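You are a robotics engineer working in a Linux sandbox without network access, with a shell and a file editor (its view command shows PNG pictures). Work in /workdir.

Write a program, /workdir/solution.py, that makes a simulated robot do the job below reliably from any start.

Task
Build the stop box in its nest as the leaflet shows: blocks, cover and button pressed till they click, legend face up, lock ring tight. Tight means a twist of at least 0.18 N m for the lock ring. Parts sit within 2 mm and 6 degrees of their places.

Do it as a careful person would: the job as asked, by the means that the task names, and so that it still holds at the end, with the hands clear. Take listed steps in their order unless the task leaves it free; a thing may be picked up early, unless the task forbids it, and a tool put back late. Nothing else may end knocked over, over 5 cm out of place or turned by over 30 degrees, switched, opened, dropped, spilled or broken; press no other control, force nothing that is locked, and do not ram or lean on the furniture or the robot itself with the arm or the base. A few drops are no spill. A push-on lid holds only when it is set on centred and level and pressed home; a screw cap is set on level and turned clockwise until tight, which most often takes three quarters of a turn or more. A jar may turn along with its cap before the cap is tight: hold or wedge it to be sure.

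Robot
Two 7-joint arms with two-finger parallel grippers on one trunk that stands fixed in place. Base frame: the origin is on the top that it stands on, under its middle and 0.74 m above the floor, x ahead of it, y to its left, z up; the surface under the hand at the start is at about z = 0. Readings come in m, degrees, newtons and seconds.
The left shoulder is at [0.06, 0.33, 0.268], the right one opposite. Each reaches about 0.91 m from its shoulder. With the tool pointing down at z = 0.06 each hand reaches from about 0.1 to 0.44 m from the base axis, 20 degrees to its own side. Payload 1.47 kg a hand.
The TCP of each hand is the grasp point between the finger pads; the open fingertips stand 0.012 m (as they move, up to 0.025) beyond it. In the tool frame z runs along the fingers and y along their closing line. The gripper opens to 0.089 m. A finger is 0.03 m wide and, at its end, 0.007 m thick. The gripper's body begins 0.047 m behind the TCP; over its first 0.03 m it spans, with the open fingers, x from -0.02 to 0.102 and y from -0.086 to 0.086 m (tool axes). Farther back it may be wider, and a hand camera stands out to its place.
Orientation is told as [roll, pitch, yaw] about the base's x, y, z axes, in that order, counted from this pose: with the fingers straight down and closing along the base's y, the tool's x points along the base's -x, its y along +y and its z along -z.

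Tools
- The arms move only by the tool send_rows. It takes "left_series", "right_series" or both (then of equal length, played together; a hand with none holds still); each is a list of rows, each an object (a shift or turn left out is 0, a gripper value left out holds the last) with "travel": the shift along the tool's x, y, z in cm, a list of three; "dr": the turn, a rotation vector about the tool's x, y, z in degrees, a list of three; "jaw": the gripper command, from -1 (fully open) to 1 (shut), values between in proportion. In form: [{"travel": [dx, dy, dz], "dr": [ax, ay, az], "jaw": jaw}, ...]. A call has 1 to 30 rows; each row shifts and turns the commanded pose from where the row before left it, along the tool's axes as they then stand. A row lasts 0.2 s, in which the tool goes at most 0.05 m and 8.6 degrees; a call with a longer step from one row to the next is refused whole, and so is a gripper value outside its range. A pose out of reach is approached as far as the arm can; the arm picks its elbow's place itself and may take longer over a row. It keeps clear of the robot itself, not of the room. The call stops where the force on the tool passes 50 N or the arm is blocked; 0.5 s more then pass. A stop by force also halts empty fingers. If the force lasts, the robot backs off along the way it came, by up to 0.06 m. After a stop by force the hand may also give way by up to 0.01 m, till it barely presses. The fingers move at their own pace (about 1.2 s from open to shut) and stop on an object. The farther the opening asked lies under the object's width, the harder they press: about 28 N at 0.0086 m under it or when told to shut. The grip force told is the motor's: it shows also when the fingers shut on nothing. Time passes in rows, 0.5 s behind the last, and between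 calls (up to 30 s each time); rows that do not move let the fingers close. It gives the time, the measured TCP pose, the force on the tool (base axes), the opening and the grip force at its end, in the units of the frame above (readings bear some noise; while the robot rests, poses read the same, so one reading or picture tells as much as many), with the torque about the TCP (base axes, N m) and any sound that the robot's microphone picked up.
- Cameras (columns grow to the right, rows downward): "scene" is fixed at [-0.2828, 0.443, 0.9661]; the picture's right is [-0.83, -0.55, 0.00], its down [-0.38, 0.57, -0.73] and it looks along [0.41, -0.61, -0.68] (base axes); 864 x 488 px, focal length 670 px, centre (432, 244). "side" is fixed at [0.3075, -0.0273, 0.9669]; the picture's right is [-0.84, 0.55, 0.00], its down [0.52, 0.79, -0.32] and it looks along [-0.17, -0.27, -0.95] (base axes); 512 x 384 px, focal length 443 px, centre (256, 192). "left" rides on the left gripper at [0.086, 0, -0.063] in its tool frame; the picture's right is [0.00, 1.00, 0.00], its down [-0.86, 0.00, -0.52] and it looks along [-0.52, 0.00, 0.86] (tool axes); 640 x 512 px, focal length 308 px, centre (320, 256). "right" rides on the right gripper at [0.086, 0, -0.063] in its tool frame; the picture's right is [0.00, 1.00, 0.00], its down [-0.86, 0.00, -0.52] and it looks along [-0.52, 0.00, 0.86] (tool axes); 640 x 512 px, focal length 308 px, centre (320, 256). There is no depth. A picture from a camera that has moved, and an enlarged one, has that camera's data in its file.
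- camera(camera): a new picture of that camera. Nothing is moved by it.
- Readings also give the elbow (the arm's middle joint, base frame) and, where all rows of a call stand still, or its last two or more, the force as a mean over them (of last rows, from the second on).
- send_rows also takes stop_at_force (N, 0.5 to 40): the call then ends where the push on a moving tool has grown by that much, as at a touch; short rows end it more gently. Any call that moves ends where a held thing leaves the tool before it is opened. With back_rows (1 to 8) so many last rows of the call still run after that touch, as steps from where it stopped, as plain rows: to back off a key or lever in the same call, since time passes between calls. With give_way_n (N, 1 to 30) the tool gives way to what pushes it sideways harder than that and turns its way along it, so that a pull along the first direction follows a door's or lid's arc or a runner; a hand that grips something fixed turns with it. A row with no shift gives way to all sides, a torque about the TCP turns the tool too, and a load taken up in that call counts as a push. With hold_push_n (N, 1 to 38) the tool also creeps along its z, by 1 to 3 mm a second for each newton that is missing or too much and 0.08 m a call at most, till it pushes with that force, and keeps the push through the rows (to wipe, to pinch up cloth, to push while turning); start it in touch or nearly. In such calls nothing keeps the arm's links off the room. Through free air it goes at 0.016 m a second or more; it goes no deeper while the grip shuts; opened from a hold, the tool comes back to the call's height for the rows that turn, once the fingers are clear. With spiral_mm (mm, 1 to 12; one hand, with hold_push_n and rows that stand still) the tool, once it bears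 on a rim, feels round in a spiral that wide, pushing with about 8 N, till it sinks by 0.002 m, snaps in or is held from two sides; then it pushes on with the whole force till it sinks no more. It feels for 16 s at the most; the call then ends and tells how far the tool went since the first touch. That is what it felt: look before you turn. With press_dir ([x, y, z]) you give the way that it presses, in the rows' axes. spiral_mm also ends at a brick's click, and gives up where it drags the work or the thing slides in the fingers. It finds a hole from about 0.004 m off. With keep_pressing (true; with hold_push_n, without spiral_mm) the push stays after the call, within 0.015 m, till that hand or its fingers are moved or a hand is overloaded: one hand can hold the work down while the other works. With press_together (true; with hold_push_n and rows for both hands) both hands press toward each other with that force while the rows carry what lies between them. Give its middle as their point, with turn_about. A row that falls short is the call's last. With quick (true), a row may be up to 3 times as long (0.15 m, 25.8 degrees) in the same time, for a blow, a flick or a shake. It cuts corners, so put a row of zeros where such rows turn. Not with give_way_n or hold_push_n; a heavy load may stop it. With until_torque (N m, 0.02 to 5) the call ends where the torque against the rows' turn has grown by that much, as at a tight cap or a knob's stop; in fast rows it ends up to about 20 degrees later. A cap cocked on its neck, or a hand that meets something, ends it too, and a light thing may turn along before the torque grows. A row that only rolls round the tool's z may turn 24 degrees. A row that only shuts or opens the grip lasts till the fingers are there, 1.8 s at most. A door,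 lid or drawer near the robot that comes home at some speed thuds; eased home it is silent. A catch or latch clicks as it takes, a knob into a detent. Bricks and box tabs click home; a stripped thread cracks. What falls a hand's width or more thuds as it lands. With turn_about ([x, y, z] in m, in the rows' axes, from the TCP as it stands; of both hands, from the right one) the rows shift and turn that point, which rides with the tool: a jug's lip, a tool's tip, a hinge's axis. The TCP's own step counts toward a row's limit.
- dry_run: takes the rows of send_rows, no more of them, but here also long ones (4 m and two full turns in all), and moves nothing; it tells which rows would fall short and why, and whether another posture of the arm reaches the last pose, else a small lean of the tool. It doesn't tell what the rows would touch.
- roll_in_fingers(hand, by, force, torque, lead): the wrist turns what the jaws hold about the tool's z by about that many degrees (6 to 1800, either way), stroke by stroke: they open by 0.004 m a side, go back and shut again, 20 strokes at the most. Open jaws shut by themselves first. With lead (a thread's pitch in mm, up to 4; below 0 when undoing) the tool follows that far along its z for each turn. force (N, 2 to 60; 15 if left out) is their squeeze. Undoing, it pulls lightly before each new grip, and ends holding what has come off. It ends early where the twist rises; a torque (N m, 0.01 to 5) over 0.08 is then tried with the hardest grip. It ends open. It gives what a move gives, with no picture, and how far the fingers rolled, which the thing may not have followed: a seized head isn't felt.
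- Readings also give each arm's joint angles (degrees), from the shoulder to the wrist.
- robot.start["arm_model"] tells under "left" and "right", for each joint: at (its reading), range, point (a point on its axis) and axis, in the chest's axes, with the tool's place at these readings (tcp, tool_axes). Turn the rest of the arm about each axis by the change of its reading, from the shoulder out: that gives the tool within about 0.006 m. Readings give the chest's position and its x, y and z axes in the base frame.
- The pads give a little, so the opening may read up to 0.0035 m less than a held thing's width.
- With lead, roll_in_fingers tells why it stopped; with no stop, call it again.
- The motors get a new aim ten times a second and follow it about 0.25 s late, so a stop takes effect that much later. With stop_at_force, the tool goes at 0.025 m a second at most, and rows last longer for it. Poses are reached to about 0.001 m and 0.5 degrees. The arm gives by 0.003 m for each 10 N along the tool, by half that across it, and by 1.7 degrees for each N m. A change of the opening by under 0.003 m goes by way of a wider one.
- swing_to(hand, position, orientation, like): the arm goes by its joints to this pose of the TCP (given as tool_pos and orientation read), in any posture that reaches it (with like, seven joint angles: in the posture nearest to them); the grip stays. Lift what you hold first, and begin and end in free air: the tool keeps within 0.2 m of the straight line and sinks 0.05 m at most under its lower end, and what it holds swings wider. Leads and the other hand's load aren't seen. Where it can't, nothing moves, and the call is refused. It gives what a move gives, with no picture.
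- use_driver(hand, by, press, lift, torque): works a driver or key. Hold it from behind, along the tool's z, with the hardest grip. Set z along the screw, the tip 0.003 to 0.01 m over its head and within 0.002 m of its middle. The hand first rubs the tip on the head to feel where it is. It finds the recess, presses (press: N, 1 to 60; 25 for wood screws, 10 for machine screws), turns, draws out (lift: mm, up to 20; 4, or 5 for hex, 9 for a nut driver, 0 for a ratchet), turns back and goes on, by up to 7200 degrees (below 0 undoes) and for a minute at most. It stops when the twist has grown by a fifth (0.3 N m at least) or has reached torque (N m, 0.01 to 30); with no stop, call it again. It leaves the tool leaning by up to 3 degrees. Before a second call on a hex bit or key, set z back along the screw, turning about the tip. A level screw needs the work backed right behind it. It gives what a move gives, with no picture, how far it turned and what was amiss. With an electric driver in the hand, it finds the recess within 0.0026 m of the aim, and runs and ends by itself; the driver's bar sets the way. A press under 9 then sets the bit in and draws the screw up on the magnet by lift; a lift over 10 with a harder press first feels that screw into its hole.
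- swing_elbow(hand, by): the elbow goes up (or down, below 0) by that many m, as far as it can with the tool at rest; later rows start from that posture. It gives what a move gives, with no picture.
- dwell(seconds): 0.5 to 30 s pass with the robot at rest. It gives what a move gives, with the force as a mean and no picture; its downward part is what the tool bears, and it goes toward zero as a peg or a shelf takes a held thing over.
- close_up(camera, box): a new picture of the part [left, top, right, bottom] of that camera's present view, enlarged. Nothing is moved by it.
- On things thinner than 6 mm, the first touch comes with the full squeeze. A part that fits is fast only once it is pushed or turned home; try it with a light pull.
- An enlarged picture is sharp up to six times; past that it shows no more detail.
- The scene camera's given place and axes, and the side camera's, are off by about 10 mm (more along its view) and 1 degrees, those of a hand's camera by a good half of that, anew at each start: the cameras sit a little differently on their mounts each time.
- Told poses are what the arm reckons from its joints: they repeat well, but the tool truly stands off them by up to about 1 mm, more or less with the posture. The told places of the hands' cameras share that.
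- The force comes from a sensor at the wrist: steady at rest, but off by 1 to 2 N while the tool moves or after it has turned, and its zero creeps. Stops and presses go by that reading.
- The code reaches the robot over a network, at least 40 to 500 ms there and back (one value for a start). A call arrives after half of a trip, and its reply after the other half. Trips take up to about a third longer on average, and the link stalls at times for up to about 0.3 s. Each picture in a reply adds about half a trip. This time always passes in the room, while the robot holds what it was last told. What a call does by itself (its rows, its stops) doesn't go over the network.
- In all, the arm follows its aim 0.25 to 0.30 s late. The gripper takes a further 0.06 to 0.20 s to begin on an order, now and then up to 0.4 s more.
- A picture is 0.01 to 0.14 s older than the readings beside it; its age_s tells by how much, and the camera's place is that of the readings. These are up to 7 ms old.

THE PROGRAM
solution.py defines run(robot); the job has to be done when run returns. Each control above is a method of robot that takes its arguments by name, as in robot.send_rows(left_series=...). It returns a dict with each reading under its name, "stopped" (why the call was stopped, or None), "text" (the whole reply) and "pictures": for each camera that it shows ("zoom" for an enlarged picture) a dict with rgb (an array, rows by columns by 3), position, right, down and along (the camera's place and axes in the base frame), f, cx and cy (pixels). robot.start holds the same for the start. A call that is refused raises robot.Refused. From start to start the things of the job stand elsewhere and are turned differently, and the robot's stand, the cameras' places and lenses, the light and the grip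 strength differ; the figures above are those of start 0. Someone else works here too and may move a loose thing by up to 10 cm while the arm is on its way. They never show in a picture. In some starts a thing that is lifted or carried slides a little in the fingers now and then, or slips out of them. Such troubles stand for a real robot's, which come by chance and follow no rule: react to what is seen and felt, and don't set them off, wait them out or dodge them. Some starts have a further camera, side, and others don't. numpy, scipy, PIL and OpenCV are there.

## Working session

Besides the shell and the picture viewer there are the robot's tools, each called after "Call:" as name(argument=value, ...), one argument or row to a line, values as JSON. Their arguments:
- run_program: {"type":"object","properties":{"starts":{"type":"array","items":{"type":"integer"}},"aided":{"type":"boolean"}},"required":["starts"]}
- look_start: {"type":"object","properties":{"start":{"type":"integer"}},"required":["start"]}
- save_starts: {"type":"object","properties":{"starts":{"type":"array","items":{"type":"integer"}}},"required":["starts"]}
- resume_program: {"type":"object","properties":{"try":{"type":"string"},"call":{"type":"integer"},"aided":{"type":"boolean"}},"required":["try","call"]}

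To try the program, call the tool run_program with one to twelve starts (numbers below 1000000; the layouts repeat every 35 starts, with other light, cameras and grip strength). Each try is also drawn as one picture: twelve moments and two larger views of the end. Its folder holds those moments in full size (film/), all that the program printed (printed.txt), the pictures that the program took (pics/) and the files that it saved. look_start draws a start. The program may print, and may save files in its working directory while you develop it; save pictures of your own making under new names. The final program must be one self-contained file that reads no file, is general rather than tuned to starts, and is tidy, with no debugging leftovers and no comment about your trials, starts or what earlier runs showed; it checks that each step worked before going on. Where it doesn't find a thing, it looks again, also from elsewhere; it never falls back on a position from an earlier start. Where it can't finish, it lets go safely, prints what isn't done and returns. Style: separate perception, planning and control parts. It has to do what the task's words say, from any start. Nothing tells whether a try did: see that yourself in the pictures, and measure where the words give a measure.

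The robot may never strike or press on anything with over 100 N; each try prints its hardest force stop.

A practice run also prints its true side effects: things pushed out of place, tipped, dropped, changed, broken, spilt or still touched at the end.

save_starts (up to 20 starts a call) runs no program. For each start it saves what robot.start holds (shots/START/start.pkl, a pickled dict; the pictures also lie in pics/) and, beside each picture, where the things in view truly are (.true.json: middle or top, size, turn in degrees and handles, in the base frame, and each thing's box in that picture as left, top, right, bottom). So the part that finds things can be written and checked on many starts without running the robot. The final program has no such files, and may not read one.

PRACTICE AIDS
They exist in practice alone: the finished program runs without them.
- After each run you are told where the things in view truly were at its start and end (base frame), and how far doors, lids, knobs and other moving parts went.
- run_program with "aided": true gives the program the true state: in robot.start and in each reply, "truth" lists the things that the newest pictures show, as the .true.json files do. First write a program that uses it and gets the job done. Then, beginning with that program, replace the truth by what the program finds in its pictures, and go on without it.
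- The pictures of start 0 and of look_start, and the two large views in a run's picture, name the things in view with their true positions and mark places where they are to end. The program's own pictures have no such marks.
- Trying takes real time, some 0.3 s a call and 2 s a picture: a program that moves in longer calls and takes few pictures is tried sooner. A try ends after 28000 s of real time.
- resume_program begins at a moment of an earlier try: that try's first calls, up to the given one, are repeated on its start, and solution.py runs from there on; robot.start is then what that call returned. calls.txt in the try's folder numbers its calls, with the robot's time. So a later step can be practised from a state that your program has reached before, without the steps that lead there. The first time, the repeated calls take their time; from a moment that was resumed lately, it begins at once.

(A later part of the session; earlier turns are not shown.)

View /workdir/tmp/o.png

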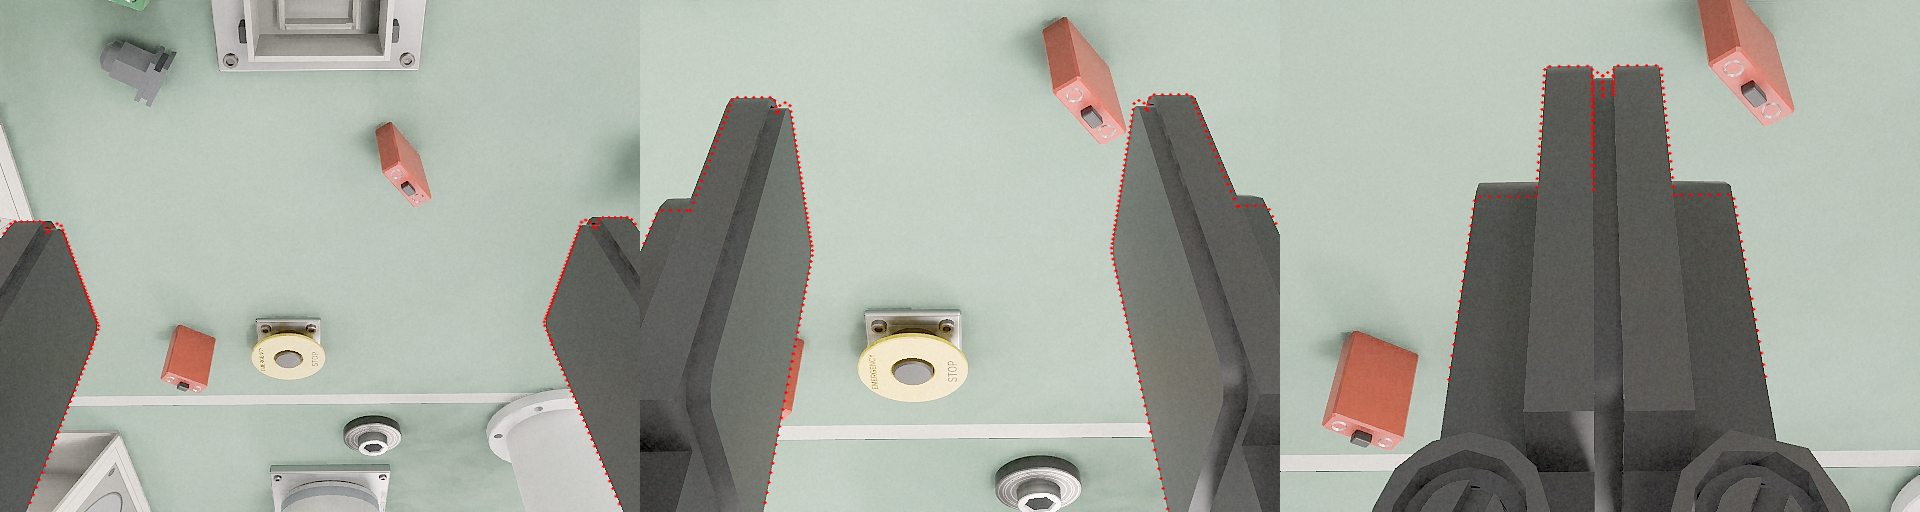

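```bash
cd /workdir; ls; ls src dev; wc -l src/*; cat src/00_head.py src/10_shapes.py
```

```text
__pycache__
dev
pics
runs
shots
solution.py
src
start0
tmp
dev:
P0.pkl
P1.pkl
build.sh
bundle.pkl
c1.py
c2.py
c3.py
c4.py
common.py
devlib.py
dims.py
e1.py
e10.py
e11.py
e2.py
e3.py
e4.py
e5.py
e6.py
e7.py
e8.py
e9.py
exp_common.py
fingers.pkl
fit0.py
kin.py
lay.py
lib0.py
m1.py
m2.py
m3.py
m4.py
m5.py
m6.py
mnt.py
mnt2.py
show.py
summ.py

src:
00_head.py
10_shapes.py
20_view.py
40_chain.py
50_arm.py
   97 src/00_head.py
  120 src/10_shapes.py
  141 src/20_view.py
   49 src/40_chain.py
  114 src/50_arm.py
  521 total
"""Builds the emergency stop box in its nest.

Lengths are in mm and angles in degrees; only the class Arm speaks the robot's units.
A pose is a 4 x 4 matrix, in the base frame unless its name says otherwise.
"""
from dataclasses import dataclass

import cv2
import numpy as np
from scipy import ndimage
from scipy.optimize import least_squares
from scipy.spatial import ConvexHull
from scipy.spatial.transform import Rotation


# ======================================================================================
# Geometry
# ======================================================================================

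def shift(x=0.0, y=0.0, z=0.0):
    pose = np.eye(4)
    pose[:3, 3] = x, y, z
    return pose


def turn(x=0.0, y=0.0, z=0.0):
    """The turn given by a rotation vector."""
    pose = np.eye(4)
    pose[:3, :3] = cv2.Rodrigues(np.radians([x, y, z]))[0]
    return pose


def motion(vector):
    """A shift followed by a turn, from six numbers."""
    return shift(*vector[:3]) @ turn(*vector[3:6])


def inverse(pose):
    back = np.eye(4)
    back[:3, :3] = pose[:3, :3].T
    back[:3, 3] = -pose[:3, :3].T @ pose[:3, 3]
    return back


def moved(pose, points):
    return np.asarray(points, float) @ pose[:3, :3].T + pose[:3, 3]


def turn_between(first, second):
    """The rotation vector from one pose to another, in the axes of the first."""
    return Rotation.from_matrix(first[:3, :3].T @ second[:3, :3]).as_rotvec(degrees=True)


def angle_between(first, second):
    return np.linalg.norm(turn_between(first, second))


def distance(first, second):
    return np.linalg.norm(first[:3, 3] - second[:3, 3])


def blend(first, second, share):
    between = first @ turn(*turn_between(first, second) * share)
    between[:3, 3] += (second[:3, 3] - first[:3, 3]) * share
    return between


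def heading(pose):
    return np.degrees(np.arctan2(pose[1, 0], pose[0, 0]))


def lean(pose):
    """How far a pose's z axis is from straight up."""
    return np.degrees(np.arccos(np.clip(pose[2, 2], -1, 1)))


def wrap(angle, period=360):
    return (angle + period / 2) % period - period / 2


def box(xs, ys, zs, chamfer=0.0):
    """The corners of a box, given by its two limits along each axis."""
    corners = np.array([(x, y, z) for x in xs for y in ys for z in zs], float)
    if not chamfer:
        return corners
    inward = np.sign(corners.mean(0) - corners) * chamfer
    return np.vstack([corners + inward * (1 - axis) for axis in np.eye(3)])


def lathe(*profile, sides=48):
    """The corners of a body round the z axis, from (radius, height) pairs."""
    angles = np.linspace(0, 2 * np.pi, sides, endpoint=False)
    return np.array([(r * np.cos(a), r * np.sin(a), z) for r, z in profile for a in angles])


POINT_DOWN = turn(y=180)

# ======================================================================================
# Shapes of the parts and of the hand
# ======================================================================================

class Solid:
    """A union of convex pieces that tells which of its edges an eye sees.

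    Blank pieces hide edges but have none of their own. Marks are further edges, each a closed or
    open line of points with the direction that it faces.
    """

    def __init__(self, pieces, blanks=(), marks=(), creases=False, spacing=1.5):
        self.pieces = list(pieces) + list(blanks)
        self.corners = np.vstack(self.pieces)
        self.middle = (self.corners.min(0) + self.corners.max(0)) / 2
        self.radius = np.linalg.norm(self.corners - self.middle, axis=1).max()
        hulls = [ConvexHull(piece) for piece in self.pieces]
        self.planes = [np.unique(hull.equations.round(6), axis=0) for hull in hulls]
        lines = [line for hull in hulls[:len(pieces)] for line in self._hull_edges(hull, creases)]
        for points, facing in marks:
            points = np.asarray(points, float)
            lines += [(a, b, facing, facing, True) for a, b in zip(points, points[1:])]
        samples = []
        for a, b, left, right, sharp in lines:
            length = np.linalg.norm(b - a)
            count = int(round(length / spacing + 0.2))
            samples += [np.r_[a + (b - a) * (i + 0.5) / count, (b - a) / length, left, right, sharp]
                        for i in range(count)]
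        self.samples = np.array(samples).reshape(-1, 13)

    @staticmethod
    def _hull_edges(hull, creases):
        for face, neighbours in enumerate(hull.neighbors):
            for other in neighbours[neighbours > face]:
                left, right = hull.equations[[face, other], :3]
                if left @ right < 0.9999:
                    a, b = hull.points[np.intersect1d(hull.simplices[face], hull.simplices[other])]
                    yield a, b, left, right, creases and left @ right < 0.6

    def crossed(self, points, eye):
        """For each line of sight: whether the solid lies before the point, and whether behind it."""
        before, behind = np.zeros((2, len(points)), bool)
        for planes in self.planes:
            height = points @ planes[:, :3].T + planes[:, 3] + 0.05
            slope = (eye - points) @ planes[:, :3].T + 1e-12
            reach = -height / slope
            enter = np.where(slope < 0, reach, -np.inf).max(1)
            leave = np.where(slope > 0, reach, np.inf).min(1)
            before |= (enter < leave) & (leave > 0)
            behind |= (enter < leave) & (leave <= 0)
        return before, behind

    def edges(self, eye):
        """Points on the visible edges, their directions, their outward normals, which are outline."""
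        points, along, left, right = (self.samples[:, i:i + 3] for i in (0, 3, 6, 9))
        sight = eye - points
        sight /= np.linalg.norm(sight, axis=1, keepdims=True)
        faces = np.stack([(left * sight).sum(1), (right * sight).sum(1)])
        contour = faces.prod(0) < 0
        chosen = np.flatnonzero(contour | (faces.min(0) > 0.15) & (self.samples[:, 12] > 0))
        before, behind = self.crossed(points[chosen], eye)
        chosen, behind = chosen[~before], behind[~before]
        return points[chosen], along[chosen], (left + right)[chosen], contour[chosen] & ~behind


UP = (0, 0, 1)


def circle(radius, height):
    points = lathe((radius, height))
    return np.vstack([points, points[:1]])


def along_x(points):
    return moved(turn(y=90), points)


def rim_marks():
    """The base's rim where it has no slot, outside and inside, each facing away from its wall."""
    marks = []
    for angle in (90, 180, 270):
        wall = turn(z=angle)
        marks.append((moved(wall, [(34, -31, 36), (34, 31, 36)]), moved(wall, (-1, 0, 0))))
        marks.append((moved(wall, [(31, -29, 36), (31, 29, 36)]), moved(wall, (1, 0, 0))))
    return marks


# Each part stands on z = 0 of its own frame. The base's frame lies on the table under its middle,
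# with x toward the slot; the gland's lies under its groove, with x toward its nose.
BLOCK = Solid([box((-6, 6), (-17, 17), (0, 40), 0.8)], blanks=[box((-2.5, 2.5), (-4, 4), (39, 44))])
GLAND = Solid([box((-4.7, -1.7), (-13, 13), (0, 20.6)), box((1.7, 4.7), (-13, 13), (0, 20.6)),
               along_x(lathe((11.55, 4.7), (11.55, 20.7), sides=6) @ turn(z=30)[:3, :3]) + (0, 0, 10.3),
               along_x(lathe((8.5, 20.7), (8.5, 25.7), (4.5, 28.7), sides=32)) + (0, 0, 10.3)],
              blanks=[box((-1.8, 1.8), (-9.7, 9.7), (0, 20.6))], creases=True)
COVER = Solid([box((-34, 34), (-34, 34), (6, 32), 1.0), lathe((11, 32), (11, 46), (10, 47), sides=32)],
              blanks=[lathe((5, 47), (5, 61), sides=12)])
LEGEND = Solid([lathe((28.4, 0), (29, 0.6), (29, 2.4), (28.4, 3), sides=72)])
RING = Solid([lathe((16.1, 0), (16.1, 10))], marks=[(circle(12.6, 10), UP)], creases=True)
BUTTON = Solid([lathe((20, 12), (20, 21), (15, 26), (8, 27.7), (2, 28), sides=64),
                lathe((10, 0), (10, 12), sides=32)])
NEST = Solid([box((-54, 54), (-54, 54), (0, 6), 1.0)], blanks=[box((-34, 34), (-34, 34), (6, 36))], spacing=4)
BASE = Solid([], blanks=[box((-34, 34), (-34, 34), (6, 35))], marks=rim_marks(), spacing=2)

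FULL_GAP = 88.7
CAMERA_MOUNT = shift(86, 0, -63) @ turn(y=-31.16) @ turn(z=90)


def fingertip(gap):
    """How far the fingertips stand beyond the TCP: they swing on links of 55 mm."""
    return 11.0 - 42.04 + np.sqrt(55 ** 2 - (35.47 - (FULL_GAP - gap) / 2) ** 2)


def fingers(gap):
    """The two fingers in the tool's frame."""
    tip, inner = fingertip(gap), gap / 2
    one = [box((-14.5, 14.5), (inner, inner + 6), (tip - 37, tip)),
           box((-16, 16), (inner + 5, inner + 12), (tip - 45, tip - 16)),
           box((-18, 18), (inner + 3, inner + 24), (tip - 80, tip - 38))]
    return Solid([], blanks=one + [piece * (1, -1, 1) for piece in one])
```

```bash
cd /workdir; cat src/20_view.py src/40_chain.py src/50_arm.py
```

```text
# ======================================================================================
# Perception: pictures, and fitting shapes to their edges
# ======================================================================================

BRIGHTNESS = np.full((1, 3), 0.577, np.float32)
HUE = np.array([(1, -1, 0), (0.5, 0.5, -1), (0.12, 0.12, 0.12)], np.float32)


class View:
    """A picture from a hand's camera, with the pose of the tool and the gap of the fingers."""

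    def __init__(self, picture, tool, gap, camera):
        self.rgb = np.asarray(picture["rgb"])
        self.smooth = cv2.GaussianBlur(self.rgb.astype(np.float32), (0, 0), 1.0)
        self.size = np.array(self.rgb.shape[1::-1])
        self.focal = picture["f"]
        self.centre = np.array([picture["cx"], picture["cy"]]) - 0.5
        self.tool, self.gap, self.camera = tool, gap, camera
        self.fingers = fingers(gap)

    @property
    def pose(self):
        return self.tool @ self.camera.mount

    def pixels(self, in_camera):
        return self.centre + self.focal * in_camera[..., :2] / np.maximum(in_camera[..., 2:], 1.0)

    def project(self, points):
        return self.pixels(moved(inverse(self.pose), points))

    def on_level(self, pixels, height):
        """Where the lines of sight through pixels meet a level plane."""
        flat = (np.asarray(pixels, float) - self.centre) / self.focal
        rays = np.concatenate([flat, np.ones_like(flat[..., :1])], -1) @ self.pose[:3, :3].T
        return self.pose[:3, 3] + rays * (height - self.pose[2, 3]) / np.minimum(rays[..., 2:], -1e-6)

    def scale(self, point):
        """Pixels to a millimetre at a point."""
        return self.focal / max(moved(inverse(self.pose), point)[2], 1.0)

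    def inside(self, pixels, margin=3):
        return ((pixels >= margin) & (pixels < self.size - margin)).all(-1)

    def edges(self, solid, pose, screens=()):
        """The edges of a solid that this view shows; screens are (solid, pose) pairs that hide."""
        eye = self.pose[:3, 3]
        points, along, outward, outline = solid.edges(moved(inverse(pose), eye))
        world = moved(pose, points)
        pixels = self.project(world)
        seen = self.inside(pixels)
        for screen, place in [(self.fingers, self.tool), *screens]:
            back = inverse(place)
            seen &= ~screen.crossed(moved(back, world), moved(back, eye))[0]
        step = self.project(moved(pose, points + 0.1 * along)) - pixels
        normals = step[:, ::-1] * (1, -1) / (np.linalg.norm(step, axis=1, keepdims=True) + 1e-9)
        away = self.project(moved(pose, points + 0.1 * outward)) - pixels
        normals *= np.where((normals * away).sum(1) < 0, -1, 1)[:, None]
        return Edges(points[seen], pixels[seen], normals[seen], outline[seen], seen.mean() if len(seen) else 0)


@dataclass
class Edges:
    points: np.ndarray
    pixels: np.ndarray
    normals: np.ndarray
    outline: np.ndarray
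    share_seen: float


def sample(image, pixels):
    flat = pixels.reshape(len(pixels), -1, 2).astype(np.float32)
    values = cv2.remap(image, flat[..., 0], flat[..., 1], cv2.INTER_LINEAR, borderMode=cv2.BORDER_REPLICATE)
    return values.reshape(pixels.shape[:-1] + image.shape[2:])


def edge_strengths(view, edges, offsets, channels):
    """The change of colour across each edge, at these offsets along its normal."""
    steps = np.r_[offsets[0] - 1, offsets[0] - 0.5, offsets, offsets[-1] + 0.5, offsets[-1] + 1]
    across = edges.normals[:, None, None] * steps[:, None, None]
    beside = edges.normals[:, None, None, ::-1] * (1, -1) * np.array([-2.0, 0, 2])[:, None]
    profile = sample(view.smooth, edges.pixels[:, None, None] + across + beside).mean(2) @ channels.T
    return np.linalg.norm(profile[:, 4:] - profile[:, :-4], axis=2)


def find_edges(view, edges, reach, channels):
    """The offset of the clearest edge within reach pixels of each expected one, and whether there is one."""
    offsets = np.arange(-np.ceil(reach) - 1, np.ceil(reach) + 1.1, 0.5)
    strength = edge_strengths(view, edges, offsets, channels)
    peak = (strength[:, 1:-1] >= strength[:, :-2]) & (strength[:, 1:-1] >= strength[:, 2:])
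    best = (peak * strength[:, 1:-1] * np.exp(-(offsets[1:-1] / (reach + 1)) ** 2)).argmax(1)
    rows = np.arange(len(best))
    before, top, after = (strength[rows, best + i] for i in range(3))
    fraction = np.clip(0.5 * (before - after) / (before - 2 * top + after - 1e-9), -0.5, 0.5)
    return offsets[best + 1] + 0.5 * fraction, peak[rows, best] & (top > 4)


@dataclass
class Sight:
    """A solid in a view; place gives its pose in the camera's frame from the unknowns of a fit."""
    view: View
    solid: Solid
    place: object
    channels: np.ndarray
    screens: tuple = ()


def fit_edges(sights, spread, reaches, start=None):
    """Finds the unknowns that lay the solids' edges on those of the pictures.

    spread is how far each unknown is expected from zero, reaches how far (mm) edges are sought in each
    round. Returns the unknowns and, for each sight, the share of its edges that were met.
    """
    spread = np.asarray(spread, float)
    unknowns = np.zeros(len(spread)) if start is None else np.array(start, float)

    def measure(sight, reach):
        pose = sight.view.pose @ sight.place(unknowns)
        edges = sight.view.edges(sight.solid, pose, sight.screens)
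        if len(edges.points) < 8:
            return None
        scale = sight.view.scale(moved(pose, sight.solid.middle))
        offsets, found = find_edges(sight.view, edges, reach * scale, sight.channels)
        return sight, edges, offsets, found, scale

    def misses(values, targets, tolerance):
        soft = []
        for sight, edges, offsets, found, scale in targets:
            pixels = sight.view.pixels(moved(sight.place(values), edges.points))
            miss = (((pixels - edges.pixels) * edges.normals).sum(1) - offsets)[found] / scale / tolerance
            soft.append(0.5 * np.sign(miss) * np.sqrt(np.log1p(miss ** 2)))
        return np.concatenate(soft + [values / spread])

    for reach in reaches:
        targets = [target for target in (measure(sight, reach) for sight in sights) if target]
        unknowns = least_squares(misses, unknowns, args=(targets, max(reach / 3, 0.15)), max_nfev=12).x
    shares = []
    for sight in sights:
        target = measure(sight, 0.6)
        shares.append(np.mean(target[3] & (np.abs(target[2]) < 0.35 * target[4] + 0.5)) if target else 0.0)
    return unknowns, shares


# ======================================================================================
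# Planning: postures of an arm
# ======================================================================================

class Chain:
    """The seven joints of an arm."""

    def __init__(self, model, chest):
        self.rest = np.array(model["at"])
        self.limits = np.array(model["range"]) + (3, -3)
        self.points = moved(chest, np.multiply(model["point"], 1000))
        self.axes = np.array(model["axis"]) @ chest[:3, :3].T
        self.axes /= np.linalg.norm(self.axes, axis=1, keepdims=True)
        tool = shift(*np.multiply(model["tcp"], 1000))
        tool[:3, :3] = Rotation.from_matrix(np.transpose(model["tool_axes"])).as_matrix()
        self.tool = chest @ tool
        self.foot = self.points[0, :2]

    def forward(self, joints):
        """The tool's pose, and a point on each joint's axis with its direction."""
        frame, points, axes = np.eye(4), [], []
        for point, axis, angle in zip(self.points, self.axes, joints - self.rest):
            points.append(moved(frame, point))
            axes.append(frame[:3, :3] @ axis)
            step = turn(*axis * angle)
            step[:3, 3] = point - step[:3, :3] @ point
            frame = frame @ step
        return frame @ self.tool, np.array(points), np.array(axes)

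    def bearing(self, pose):
        x, y = pose[:2, 3] - self.foot
        return np.degrees(np.arctan2(y, x))

    def posture(self, goal):
        """The joint angles for a pose, with the elbow on top; None if there are none."""
        sense, bearing = np.sign(self.axes[0, 2]), self.bearing(goal)
        joints = np.array([sense * bearing, 0, 0, 130, 0, 50, sense * wrap(bearing - heading(goal))])
        upright = 0.01 * np.eye(7)[[2, 4]]
        for _ in range(25):
            tool, points, axes = self.forward(joints)
            miss = np.r_[(goal[:3, 3] - tool[:3, 3]) / 4, tool[:3, :3] @ turn_between(tool, goal)]
            slopes = np.vstack([np.radians(np.cross(axes, tool[:3, 3] - points)).T / 4, axes.T])
            step = np.linalg.lstsq(np.vstack([slopes, upright]), np.r_[miss, -upright @ joints], rcond=None)[0]
            before = joints
            joints = np.clip(joints + step / max(1, np.abs(step).max() / 30), *self.limits.T)
            if np.abs(joints - before).max() < 0.05:
                break
        return joints if np.linalg.norm(miss) < 0.3 else None
# ======================================================================================
# Control: one arm with its gripper and camera
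# ======================================================================================

class Arm:
    """Speaks to the robot for one arm, and keeps track of the pose that it was last told."""

    def __init__(self, robot, side, readings):
        self.robot, self.side, self.readings = robot, side, readings
        chest = shift(*np.multiply(robot.start["chest position"], 1000))
        chest[:3, :3] = np.transpose(robot.start["chest axes"])
        self.chain = Chain(robot.start["arm_model"][side], chest)
        self.mount = CAMERA_MOUNT
        self.aim = self.pose
        self.drifts = []

    def reading(self, name):
        return self.readings[f"{self.side}_{name}"]

    @property
    def pose(self):
        pose = shift(*np.multiply(self.reading("tool_pos"), 1000))
        pose[:3, :3] = Rotation.from_euler("xyz", self.reading("orientation"), degrees=True).as_matrix()
        return pose @ POINT_DOWN

    @property
    def gap(self):
        return self.reading("finger_gap") * 1000

    @property
    def force(self):
        return np.array(self.reading("contact_force"))

    def call(self, control, **arguments):
        reply = getattr(self.robot, control)(**arguments)
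        self.readings.update(reply)
        return reply

    def rows(self, poses, step=40.0, swing=8.0):
        """Rows that lead from the aim through these poses, each within a step and a swing."""
        rows, here = [], self.aim
        for goal in poses:
            count = int(np.ceil(max(distance(here, goal) / step, angle_between(here, goal) / swing, 1e-6)))
            start = here
            for i in range(count):
                there = blend(start, goal, (i + 1) / count)
                rows.append({"travel": (moved(inverse(here), there[:3, 3]) / 10).tolist(),
                             "dr": turn_between(here, there).tolist()})
                here = there
        return rows

    def send(self, rows, **options):
        return self.call("send_rows", **{f"{self.side}_series": rows}, **options)

    def follow(self, poses, step=40.0, swing=8.0, gap=None, **options):
        """Moves through poses and tells whether the last one was reached."""
        rows = self.rows(poses, step, swing)
        if gap is not None:
            rows[0]["jaw"] = self.jaw(gap)
        for first in range(0, len(rows), 30):
            reply = self.send(rows[first:first + 30], **options)
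            if reply["stopped"]:
                break
        reached = not reply["stopped"] and distance(self.pose, poses[-1]) < 2.5 \
            and angle_between(self.pose, poses[-1]) < 2
        self.aim = poses[-1] if reached else self.pose
        return reached

    def swing(self, pose, joints):
        """Goes to a pose by the joints and tells whether it got there."""
        angles = Rotation.from_matrix((pose @ POINT_DOWN)[:3, :3]).as_euler("xyz", degrees=True)
        try:
            self.call("swing_to", hand=self.side, position=(pose[:3, 3] / 1000).tolist(),
                      orientation=angles.tolist(), like=joints.tolist())
        except self.robot.Refused:
            return False
        return self.arrived(pose)

    def arrived(self, pose):
        there = distance(self.pose, pose) < 2.5 and angle_between(self.pose, pose) < 2
        self.aim = pose if there else self.pose
        return there

    @staticmethod
    def jaw(gap):
        return float(np.clip(1 - 2 * gap / FULL_GAP, -1, 1))

    def set_gap(self, gap):
        self.send([{"jaw": self.jaw(gap)}])

    def look(self, around=None, radius=0.0):
        """A picture from the hand's camera: its whole view, or enlarged round a point."""
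        if around is None:
            picture = self.call("camera", camera=self.side)["pictures"][self.side]
        else:
            picture = self.call("close_up", camera=self.side, box=self.frame(around, radius))["pictures"]["zoom"]
        left, _, right = np.linalg.svd(np.column_stack([picture[axis] for axis in ("right", "down", "along")]))
        camera = shift(*np.multiply(picture["position"], 1000))
        camera[:3, :3] = left @ right
        tool = camera @ inverse(CAMERA_MOUNT)
        self.drifts.append(self.pose[:3, 3] - tool[:3, 3])
        tool[:3, 3] += np.median(self.drifts, axis=0)
        return View(picture, tool, self.gap, self)

    def frame(self, point, radius):
        """The box of the camera's view that holds a ball."""
        told = self.robot.start["pictures"][self.side]
        size = np.array(told["rgb"].shape[1::-1])
        x, y, depth = moved(inverse(self.pose @ self.mount), point)
        depth = max(depth, 30.0)
        half = np.minimum(size / size[1] * told["f"] * radius / depth, size / 2)
        middle = np.clip((told["cx"] + told["f"] * x / depth, told["cy"] + told["f"] * y / depth), half, size - half)
        return [int(round(limit)) for limit in (*(middle - half), *(middle + half))]
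```

```bash
cd /workdir/dev; cat devlib.py common.py exp_common.py e11.py build.sh
```

```text
import glob
from common import *
np.set_printoptions(precision=2,suppress=True,linewidth=170)
for _f in sorted(glob.glob('/workdir/src/[0-9]*.py')): exec(compile(open(_f).read(),_f,'exec'))
def pic_tool(p):
    T=np.eye(4); u,_,vt=np.linalg.svd(np.column_stack([p['right'],p['down'],p['along']])); T[:3,:3]=u@vt; T[:3,3]=np.array(p['position'])*1000
    return T@inverse(CAMERA_MOUNT)
def draw(v,items,flip=True):
    im=np.ascontiguousarray(v.rgb.copy())
    for solid,pose,*scr in items:
        e=v.edges(solid,pose,*scr)
        for u,o in zip(e.pixels,e.outline): cv2.circle(im,tuple(np.round(u*16).astype(int)),14,(255,0,255) if o else (0,255,255),-1,cv2.LINE_AA,4)
    return im[::-1,::-1] if flip else im
class Cam:
    def __init__(s,m=None): s.mount=CAMERA_MOUNT if m is None else m
def LV(run,name,cam):
    d=pickle.load(open(f'/workdir/runs/{run}/{name}.pkl','rb')); return View(d,d['tool'],d['gap'],cam)
def things(run): return pickle.load(open(f'/workdir/runs/{run}/things.pkl','rb'))
def vec(T): return np.r_[T[:3,3],turn_between(np.eye(4),T)]
import os
RUN={int(p.split('start')[-1]):os.path.basename(p) for p in sorted(glob.glob('/workdir/runs/02[1-4]_start*'))}
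def has(run,n): return os.path.exists(f'/workdir/runs/{run}/{n}.pkl')
def tpose(t): return shift(t['centre'][0]*1000,t['centre'][1]*1000,0)@turn(z=t['yaw'])
import json,glob,pickle,sys,numpy as np,cv2
def load(s):
    d=pickle.load(open(f'/workdir/shots/{s}/start.pkl','rb'))
    th={}
    for f in glob.glob(f'/workdir/shots/{s}/pics/*.true.json'):
        for t in json.load(open(f))['things']:
            th[(t['name'],tuple(t['centre']))]=t
    return d,[th[k] for k in sorted(th)]
def save(name,rgb): cv2.imwrite('/workdir/tmp/'+name,cv2.cvtColor(np.ascontiguousarray(rgb),cv2.COLOR_RGB2BGR))
def montage(ims,cols,size=None):
    if size: ims=[cv2.resize(i,size,interpolation=cv2.INTER_AREA if i.shape[1]>size[0] else cv2.INTER_CUBIC) for i in ims]
    h=max(i.shape[0] for i in ims); w=max(i.shape[1] for i in ims)
    rows=(len(ims)+cols-1)//cols
    M=np.zeros((rows*h,cols*w,3),np.uint8)
    for k,i in enumerate(ims): M[k//cols*h:k//cols*h+i.shape[0],k%cols*w:k%cols*w+i.shape[1]]=i
    return M
import pickle
np.set_printoptions(precision=2,suppress=True,linewidth=170)
def down(x,y,z,yaw): return shift(x,y,z)@turn(z=yaw)@POINT_DOWN
def keep(v,name):
    pickle.dump(dict(rgb=v.rgb,f=v.focal,cx=v.centre[0]+.5,cy=v.centre[1]+.5,tool=v.tool,gap=v.gap),open(name+'.pkl','wb'))
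def log(a,tag):
    r=a.readings; extra=[l for l in r['text'].split('\n') if not any(l.startswith(k) for k in('left_','right_','chest','t:','right joints','left joints'))]
    print(tag,'t',r['t'],a.pose[:3,3],a.reading('orientation'),'err',a.pose[:3,3]-a.aim[:3,3],'F',a.force,'T',a.reading('torque'),'gap %.1f'%a.gap,a.reading('grip_force'),'J',a.reading('joint angles'),extra)
def setup(robot):
    rd=dict(robot.start); a=Arm(robot,'right',rd); l=Arm(robot,'left',rd)
    a.mount=CAMERA_MOUNT@motion([-2.07,2.88,1.41,-.57,-.09,-.12])
    return a,l
def see(a,solid,T0,ch,tag,radius=35,reaches=(3,2,1.2,.7,.4)):
    v=a.look(moved(T0,solid.middle),radius); keep(v,tag)
    f=lambda x:T0@motion([x[0],x[1],0,0,0,x[2]])
    x,sh=fit_edges([Sight(v,solid,lambda x:inverse(v.pose)@f(x),ch)],[3,3,5],reaches)
    print('see',tag,x,sh,'drift',a.drifts[-1]); return f(x)
def inhand(a,solid,G,ch,tag,radius=35):
    v=a.look(moved(a.pose@G,solid.middle),radius); keep(v,tag)
    c=moved(G,solid.middle); f=lambda x:shift(*c)@motion(x)@shift(*-c)@G
    x,sh=fit_edges([Sight(v,solid,lambda x:inverse(a.mount)@f(x),ch)],[2,1,2,1,3,1],[2,1.2,.7,.4])
    print('inhand',tag,x,sh); return f(x)
B=shift(283.84+.5,-366.21-.5,0)@turn(z=-90.16)
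def up(a,z): T=a.aim.copy(); T[2,3]=z; return T
def at(T,z): T=T.copy(); T[2,3]=z; return T
def go(a,T,z=130,**k):
    a.follow([up(a,max(z,a.aim[2,3])),at(T,max(z,T[2,3])),T],**k); log(a,'go')
def resumed(robot):
    if 'pictures' not in robot.start or 'right' not in robot.start['pictures']:
        robot.start['pictures']={**robot.camera(camera='right')['pictures'],**robot.camera(camera='left')['pictures']}
def truth(r):
    for t in r.get('truth',[]):
        if not any(k in t['name'] for k in('leaflet','joint','brake','goggles')): print('   ',t['name'],t['centre'],t['yaw'],t['tilt'],t['foot_top_z'])
def swing(a,T,like=None):
    e=Rotation.from_matrix((T@POINT_DOWN)[:3,:3]).as_euler('xyz',degrees=True)
    k=dict(like=list(like)) if like is not None else {}
    r=a.call('swing_to',hand=a.side,position=(T[:3,3]/1000).tolist(),orientation=e.tolist(),**k); a.aim=T; return r
def dry(a,poses):
    rows=a.rows(poses,1e9,179)
    return a.robot.dry_run(**{a.side+'_series':rows})
def fly(a,T,z=150,gap=None):
    if a.pose[2,3]<z-3: a.follow([up(a,z)],gap=gap)
    elif gap is not None: a.set_gap(gap)
    H=at(T,max(z,T[2,3])); ok=a.swing(H,a.chain.posture(H)); log(a,'swing %s'%ok); assert ok
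    if T[2,3]<z: a.follow([T]); log(a,'down')
def settle(a,T):
    for i in range(3):
        e=T[:3,3]-a.pose[:3,3]
        if np.linalg.norm(e[:2])<.3: break
        aim=a.aim; a.send(a.rows([shift(e[0],e[1],0)@a.aim])); a.aim=aim; log(a,'settle')
def pick(a,solid,T,g,ch,name,gap,radius,hover=60):
    fly(a,shift(z=hover)@T@g,150,gap=gap)
    r=a.call('camera',camera='right')
    for t in r['truth']:
        if name in t['name'] and np.hypot(t['centre'][0]*1000-T[0,3],t['centre'][1]*1000-T[1,3])>3:
            T=T.copy(); T[:2,3]=np.array(t['centre'][:2])*1000; print('moved',T[:3,3]); fly(a,shift(z=hover)@T@g,100)
    T=see(a,solid,T,ch,name,radius)
    a.follow([shift(z=20)@T@g,T@g],step=10); log(a,'at')
    a.set_gap(0); log(a,'shut')
    G=inverse(a.pose)@T
    a.follow([shift(z=50)@a.aim],step=15); log(a,'lift')
    v=a.look(moved(a.pose@G,solid.middle),radius); keep(v,name+'_held')
    f=lambda x:shift(*x)@G
    x,sh=fit_edges([Sight(v,solid,lambda x:inverse(a.mount)@f(x),ch)],[2,.5,1],[2,1.2,.7,.4]); print('inhand',x,sh)
    return f(x)
def brief(a):
    r=a.call('camera',camera=a.side)
    print('    ',[(t['name'].split()[-1],t['centre'],t['yaw'],t['tilt'],t['foot_top_z']) for t in r['truth'] if any(k in t['name'] for k in('lock','legend','base','box cover','button'))])
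def slog(a,tag):
    r=a.readings; extra=[l[:40] for l in r['text'].split('\n') if l.startswith(('heard','stopped'))]
    print(tag,'t',r['t'],a.pose[:3,3],'F',a.force,'T',a.reading('torque'),'gap %.1f'%a.gap,extra)
def br(a,keys=('base','box cover','button')):
    r=a.call('camera',camera=a.side)
    print('        ',[(t['name'].split()[-1],[round(c*1000) for c in t['centre']],t['tilt'],[round(c*1000) for c in t['foot_top_z']]) for t in r['truth'] if any(k in t['name'] for k in keys)])
def tool_at(x,y,z,head,tilt=0): return shift(x,y,z)@turn(z=head)@turn(y=tilt)@turn(z=180)@POINT_DOWN
def sw(a,T):
    q=a.chain.posture(T); ok=q is not None and a.swing(T,q)
    if not ok: print('swing failed',a.side,T[:3,3],q)
    return ok
def run(robot):
    rd=dict(robot.start); a=Arm(robot,'right',rd); l=Arm(robot,'left',rd)
    things={}
    def note():
        for t in rd.get('truth',[]): things[(t['name'],tuple(t['centre']))]=t
    note()
    for h in (l,a):
        h.follow([up(h,380)])
    keep(l.look(),'left_first'); note()
    j7=l.reading('joint angles')[6]
    sw(l,tool_at(60+300*np.cos(.7),330+300*np.sin(.7),380,40+np.clip(j7,-170,170)))
    keep(l.look(),'left_park'); note()
    keep(l.look(moved(l.pose,(0,0,0)),50),'left_open')
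    l.set_gap(0); keep(l.look(moved(l.pose,(0,0,5)),30),'left_shut')
    for k,st in enumerate([(300,-400,380,-10,-12),(340,-520,380,-20,0),(360,-230,380,0,0),(340,60,380,20,0),(200,120,380,70,-19),(250,-150,380,45,-19)]):
        if sw(a,tool_at(*st)): keep(a.look(),'s%d'%k); note()
    base=[t for t in things.values() if 'box base' in t['name']][0]
    x,y=np.array(base['centre'][:2])*1000
    b=a.chain.bearing(shift(x,y,0))
    sw(a,tool_at(x,y,200,-90)); keep(a.look((x,y,25),62),'n4')
    a.set_gap(44); keep(a.look(moved(a.pose,(0,0,5)),35),'right_mid'); a.set_gap(88.7)
    keep(a.look(moved(a.pose,(0,0,0)),50),'right_open')
    a.set_gap(0); keep(a.look(moved(a.pose,(0,0,5)),30),'right_shut'); a.set_gap(88.7)
    for k,h in enumerate((-90,0,90,-180 if b<0 else 180)):
        if sw(a,tool_at(x,y,140,h)):
            a.follow([at(a.aim,90)]); keep(a.look((x,y,25),62),'n%d'%k); note(); a.follow([at(a.aim,140)])
    pickle.dump(list(things.values()),open('things.pkl','wb'))
#!/bin/bash
# build.sh [tail.py]
cd /workdir; cat src/[0-9]*.py $1 > solution.py; python3 -m py_compile solution.py
```

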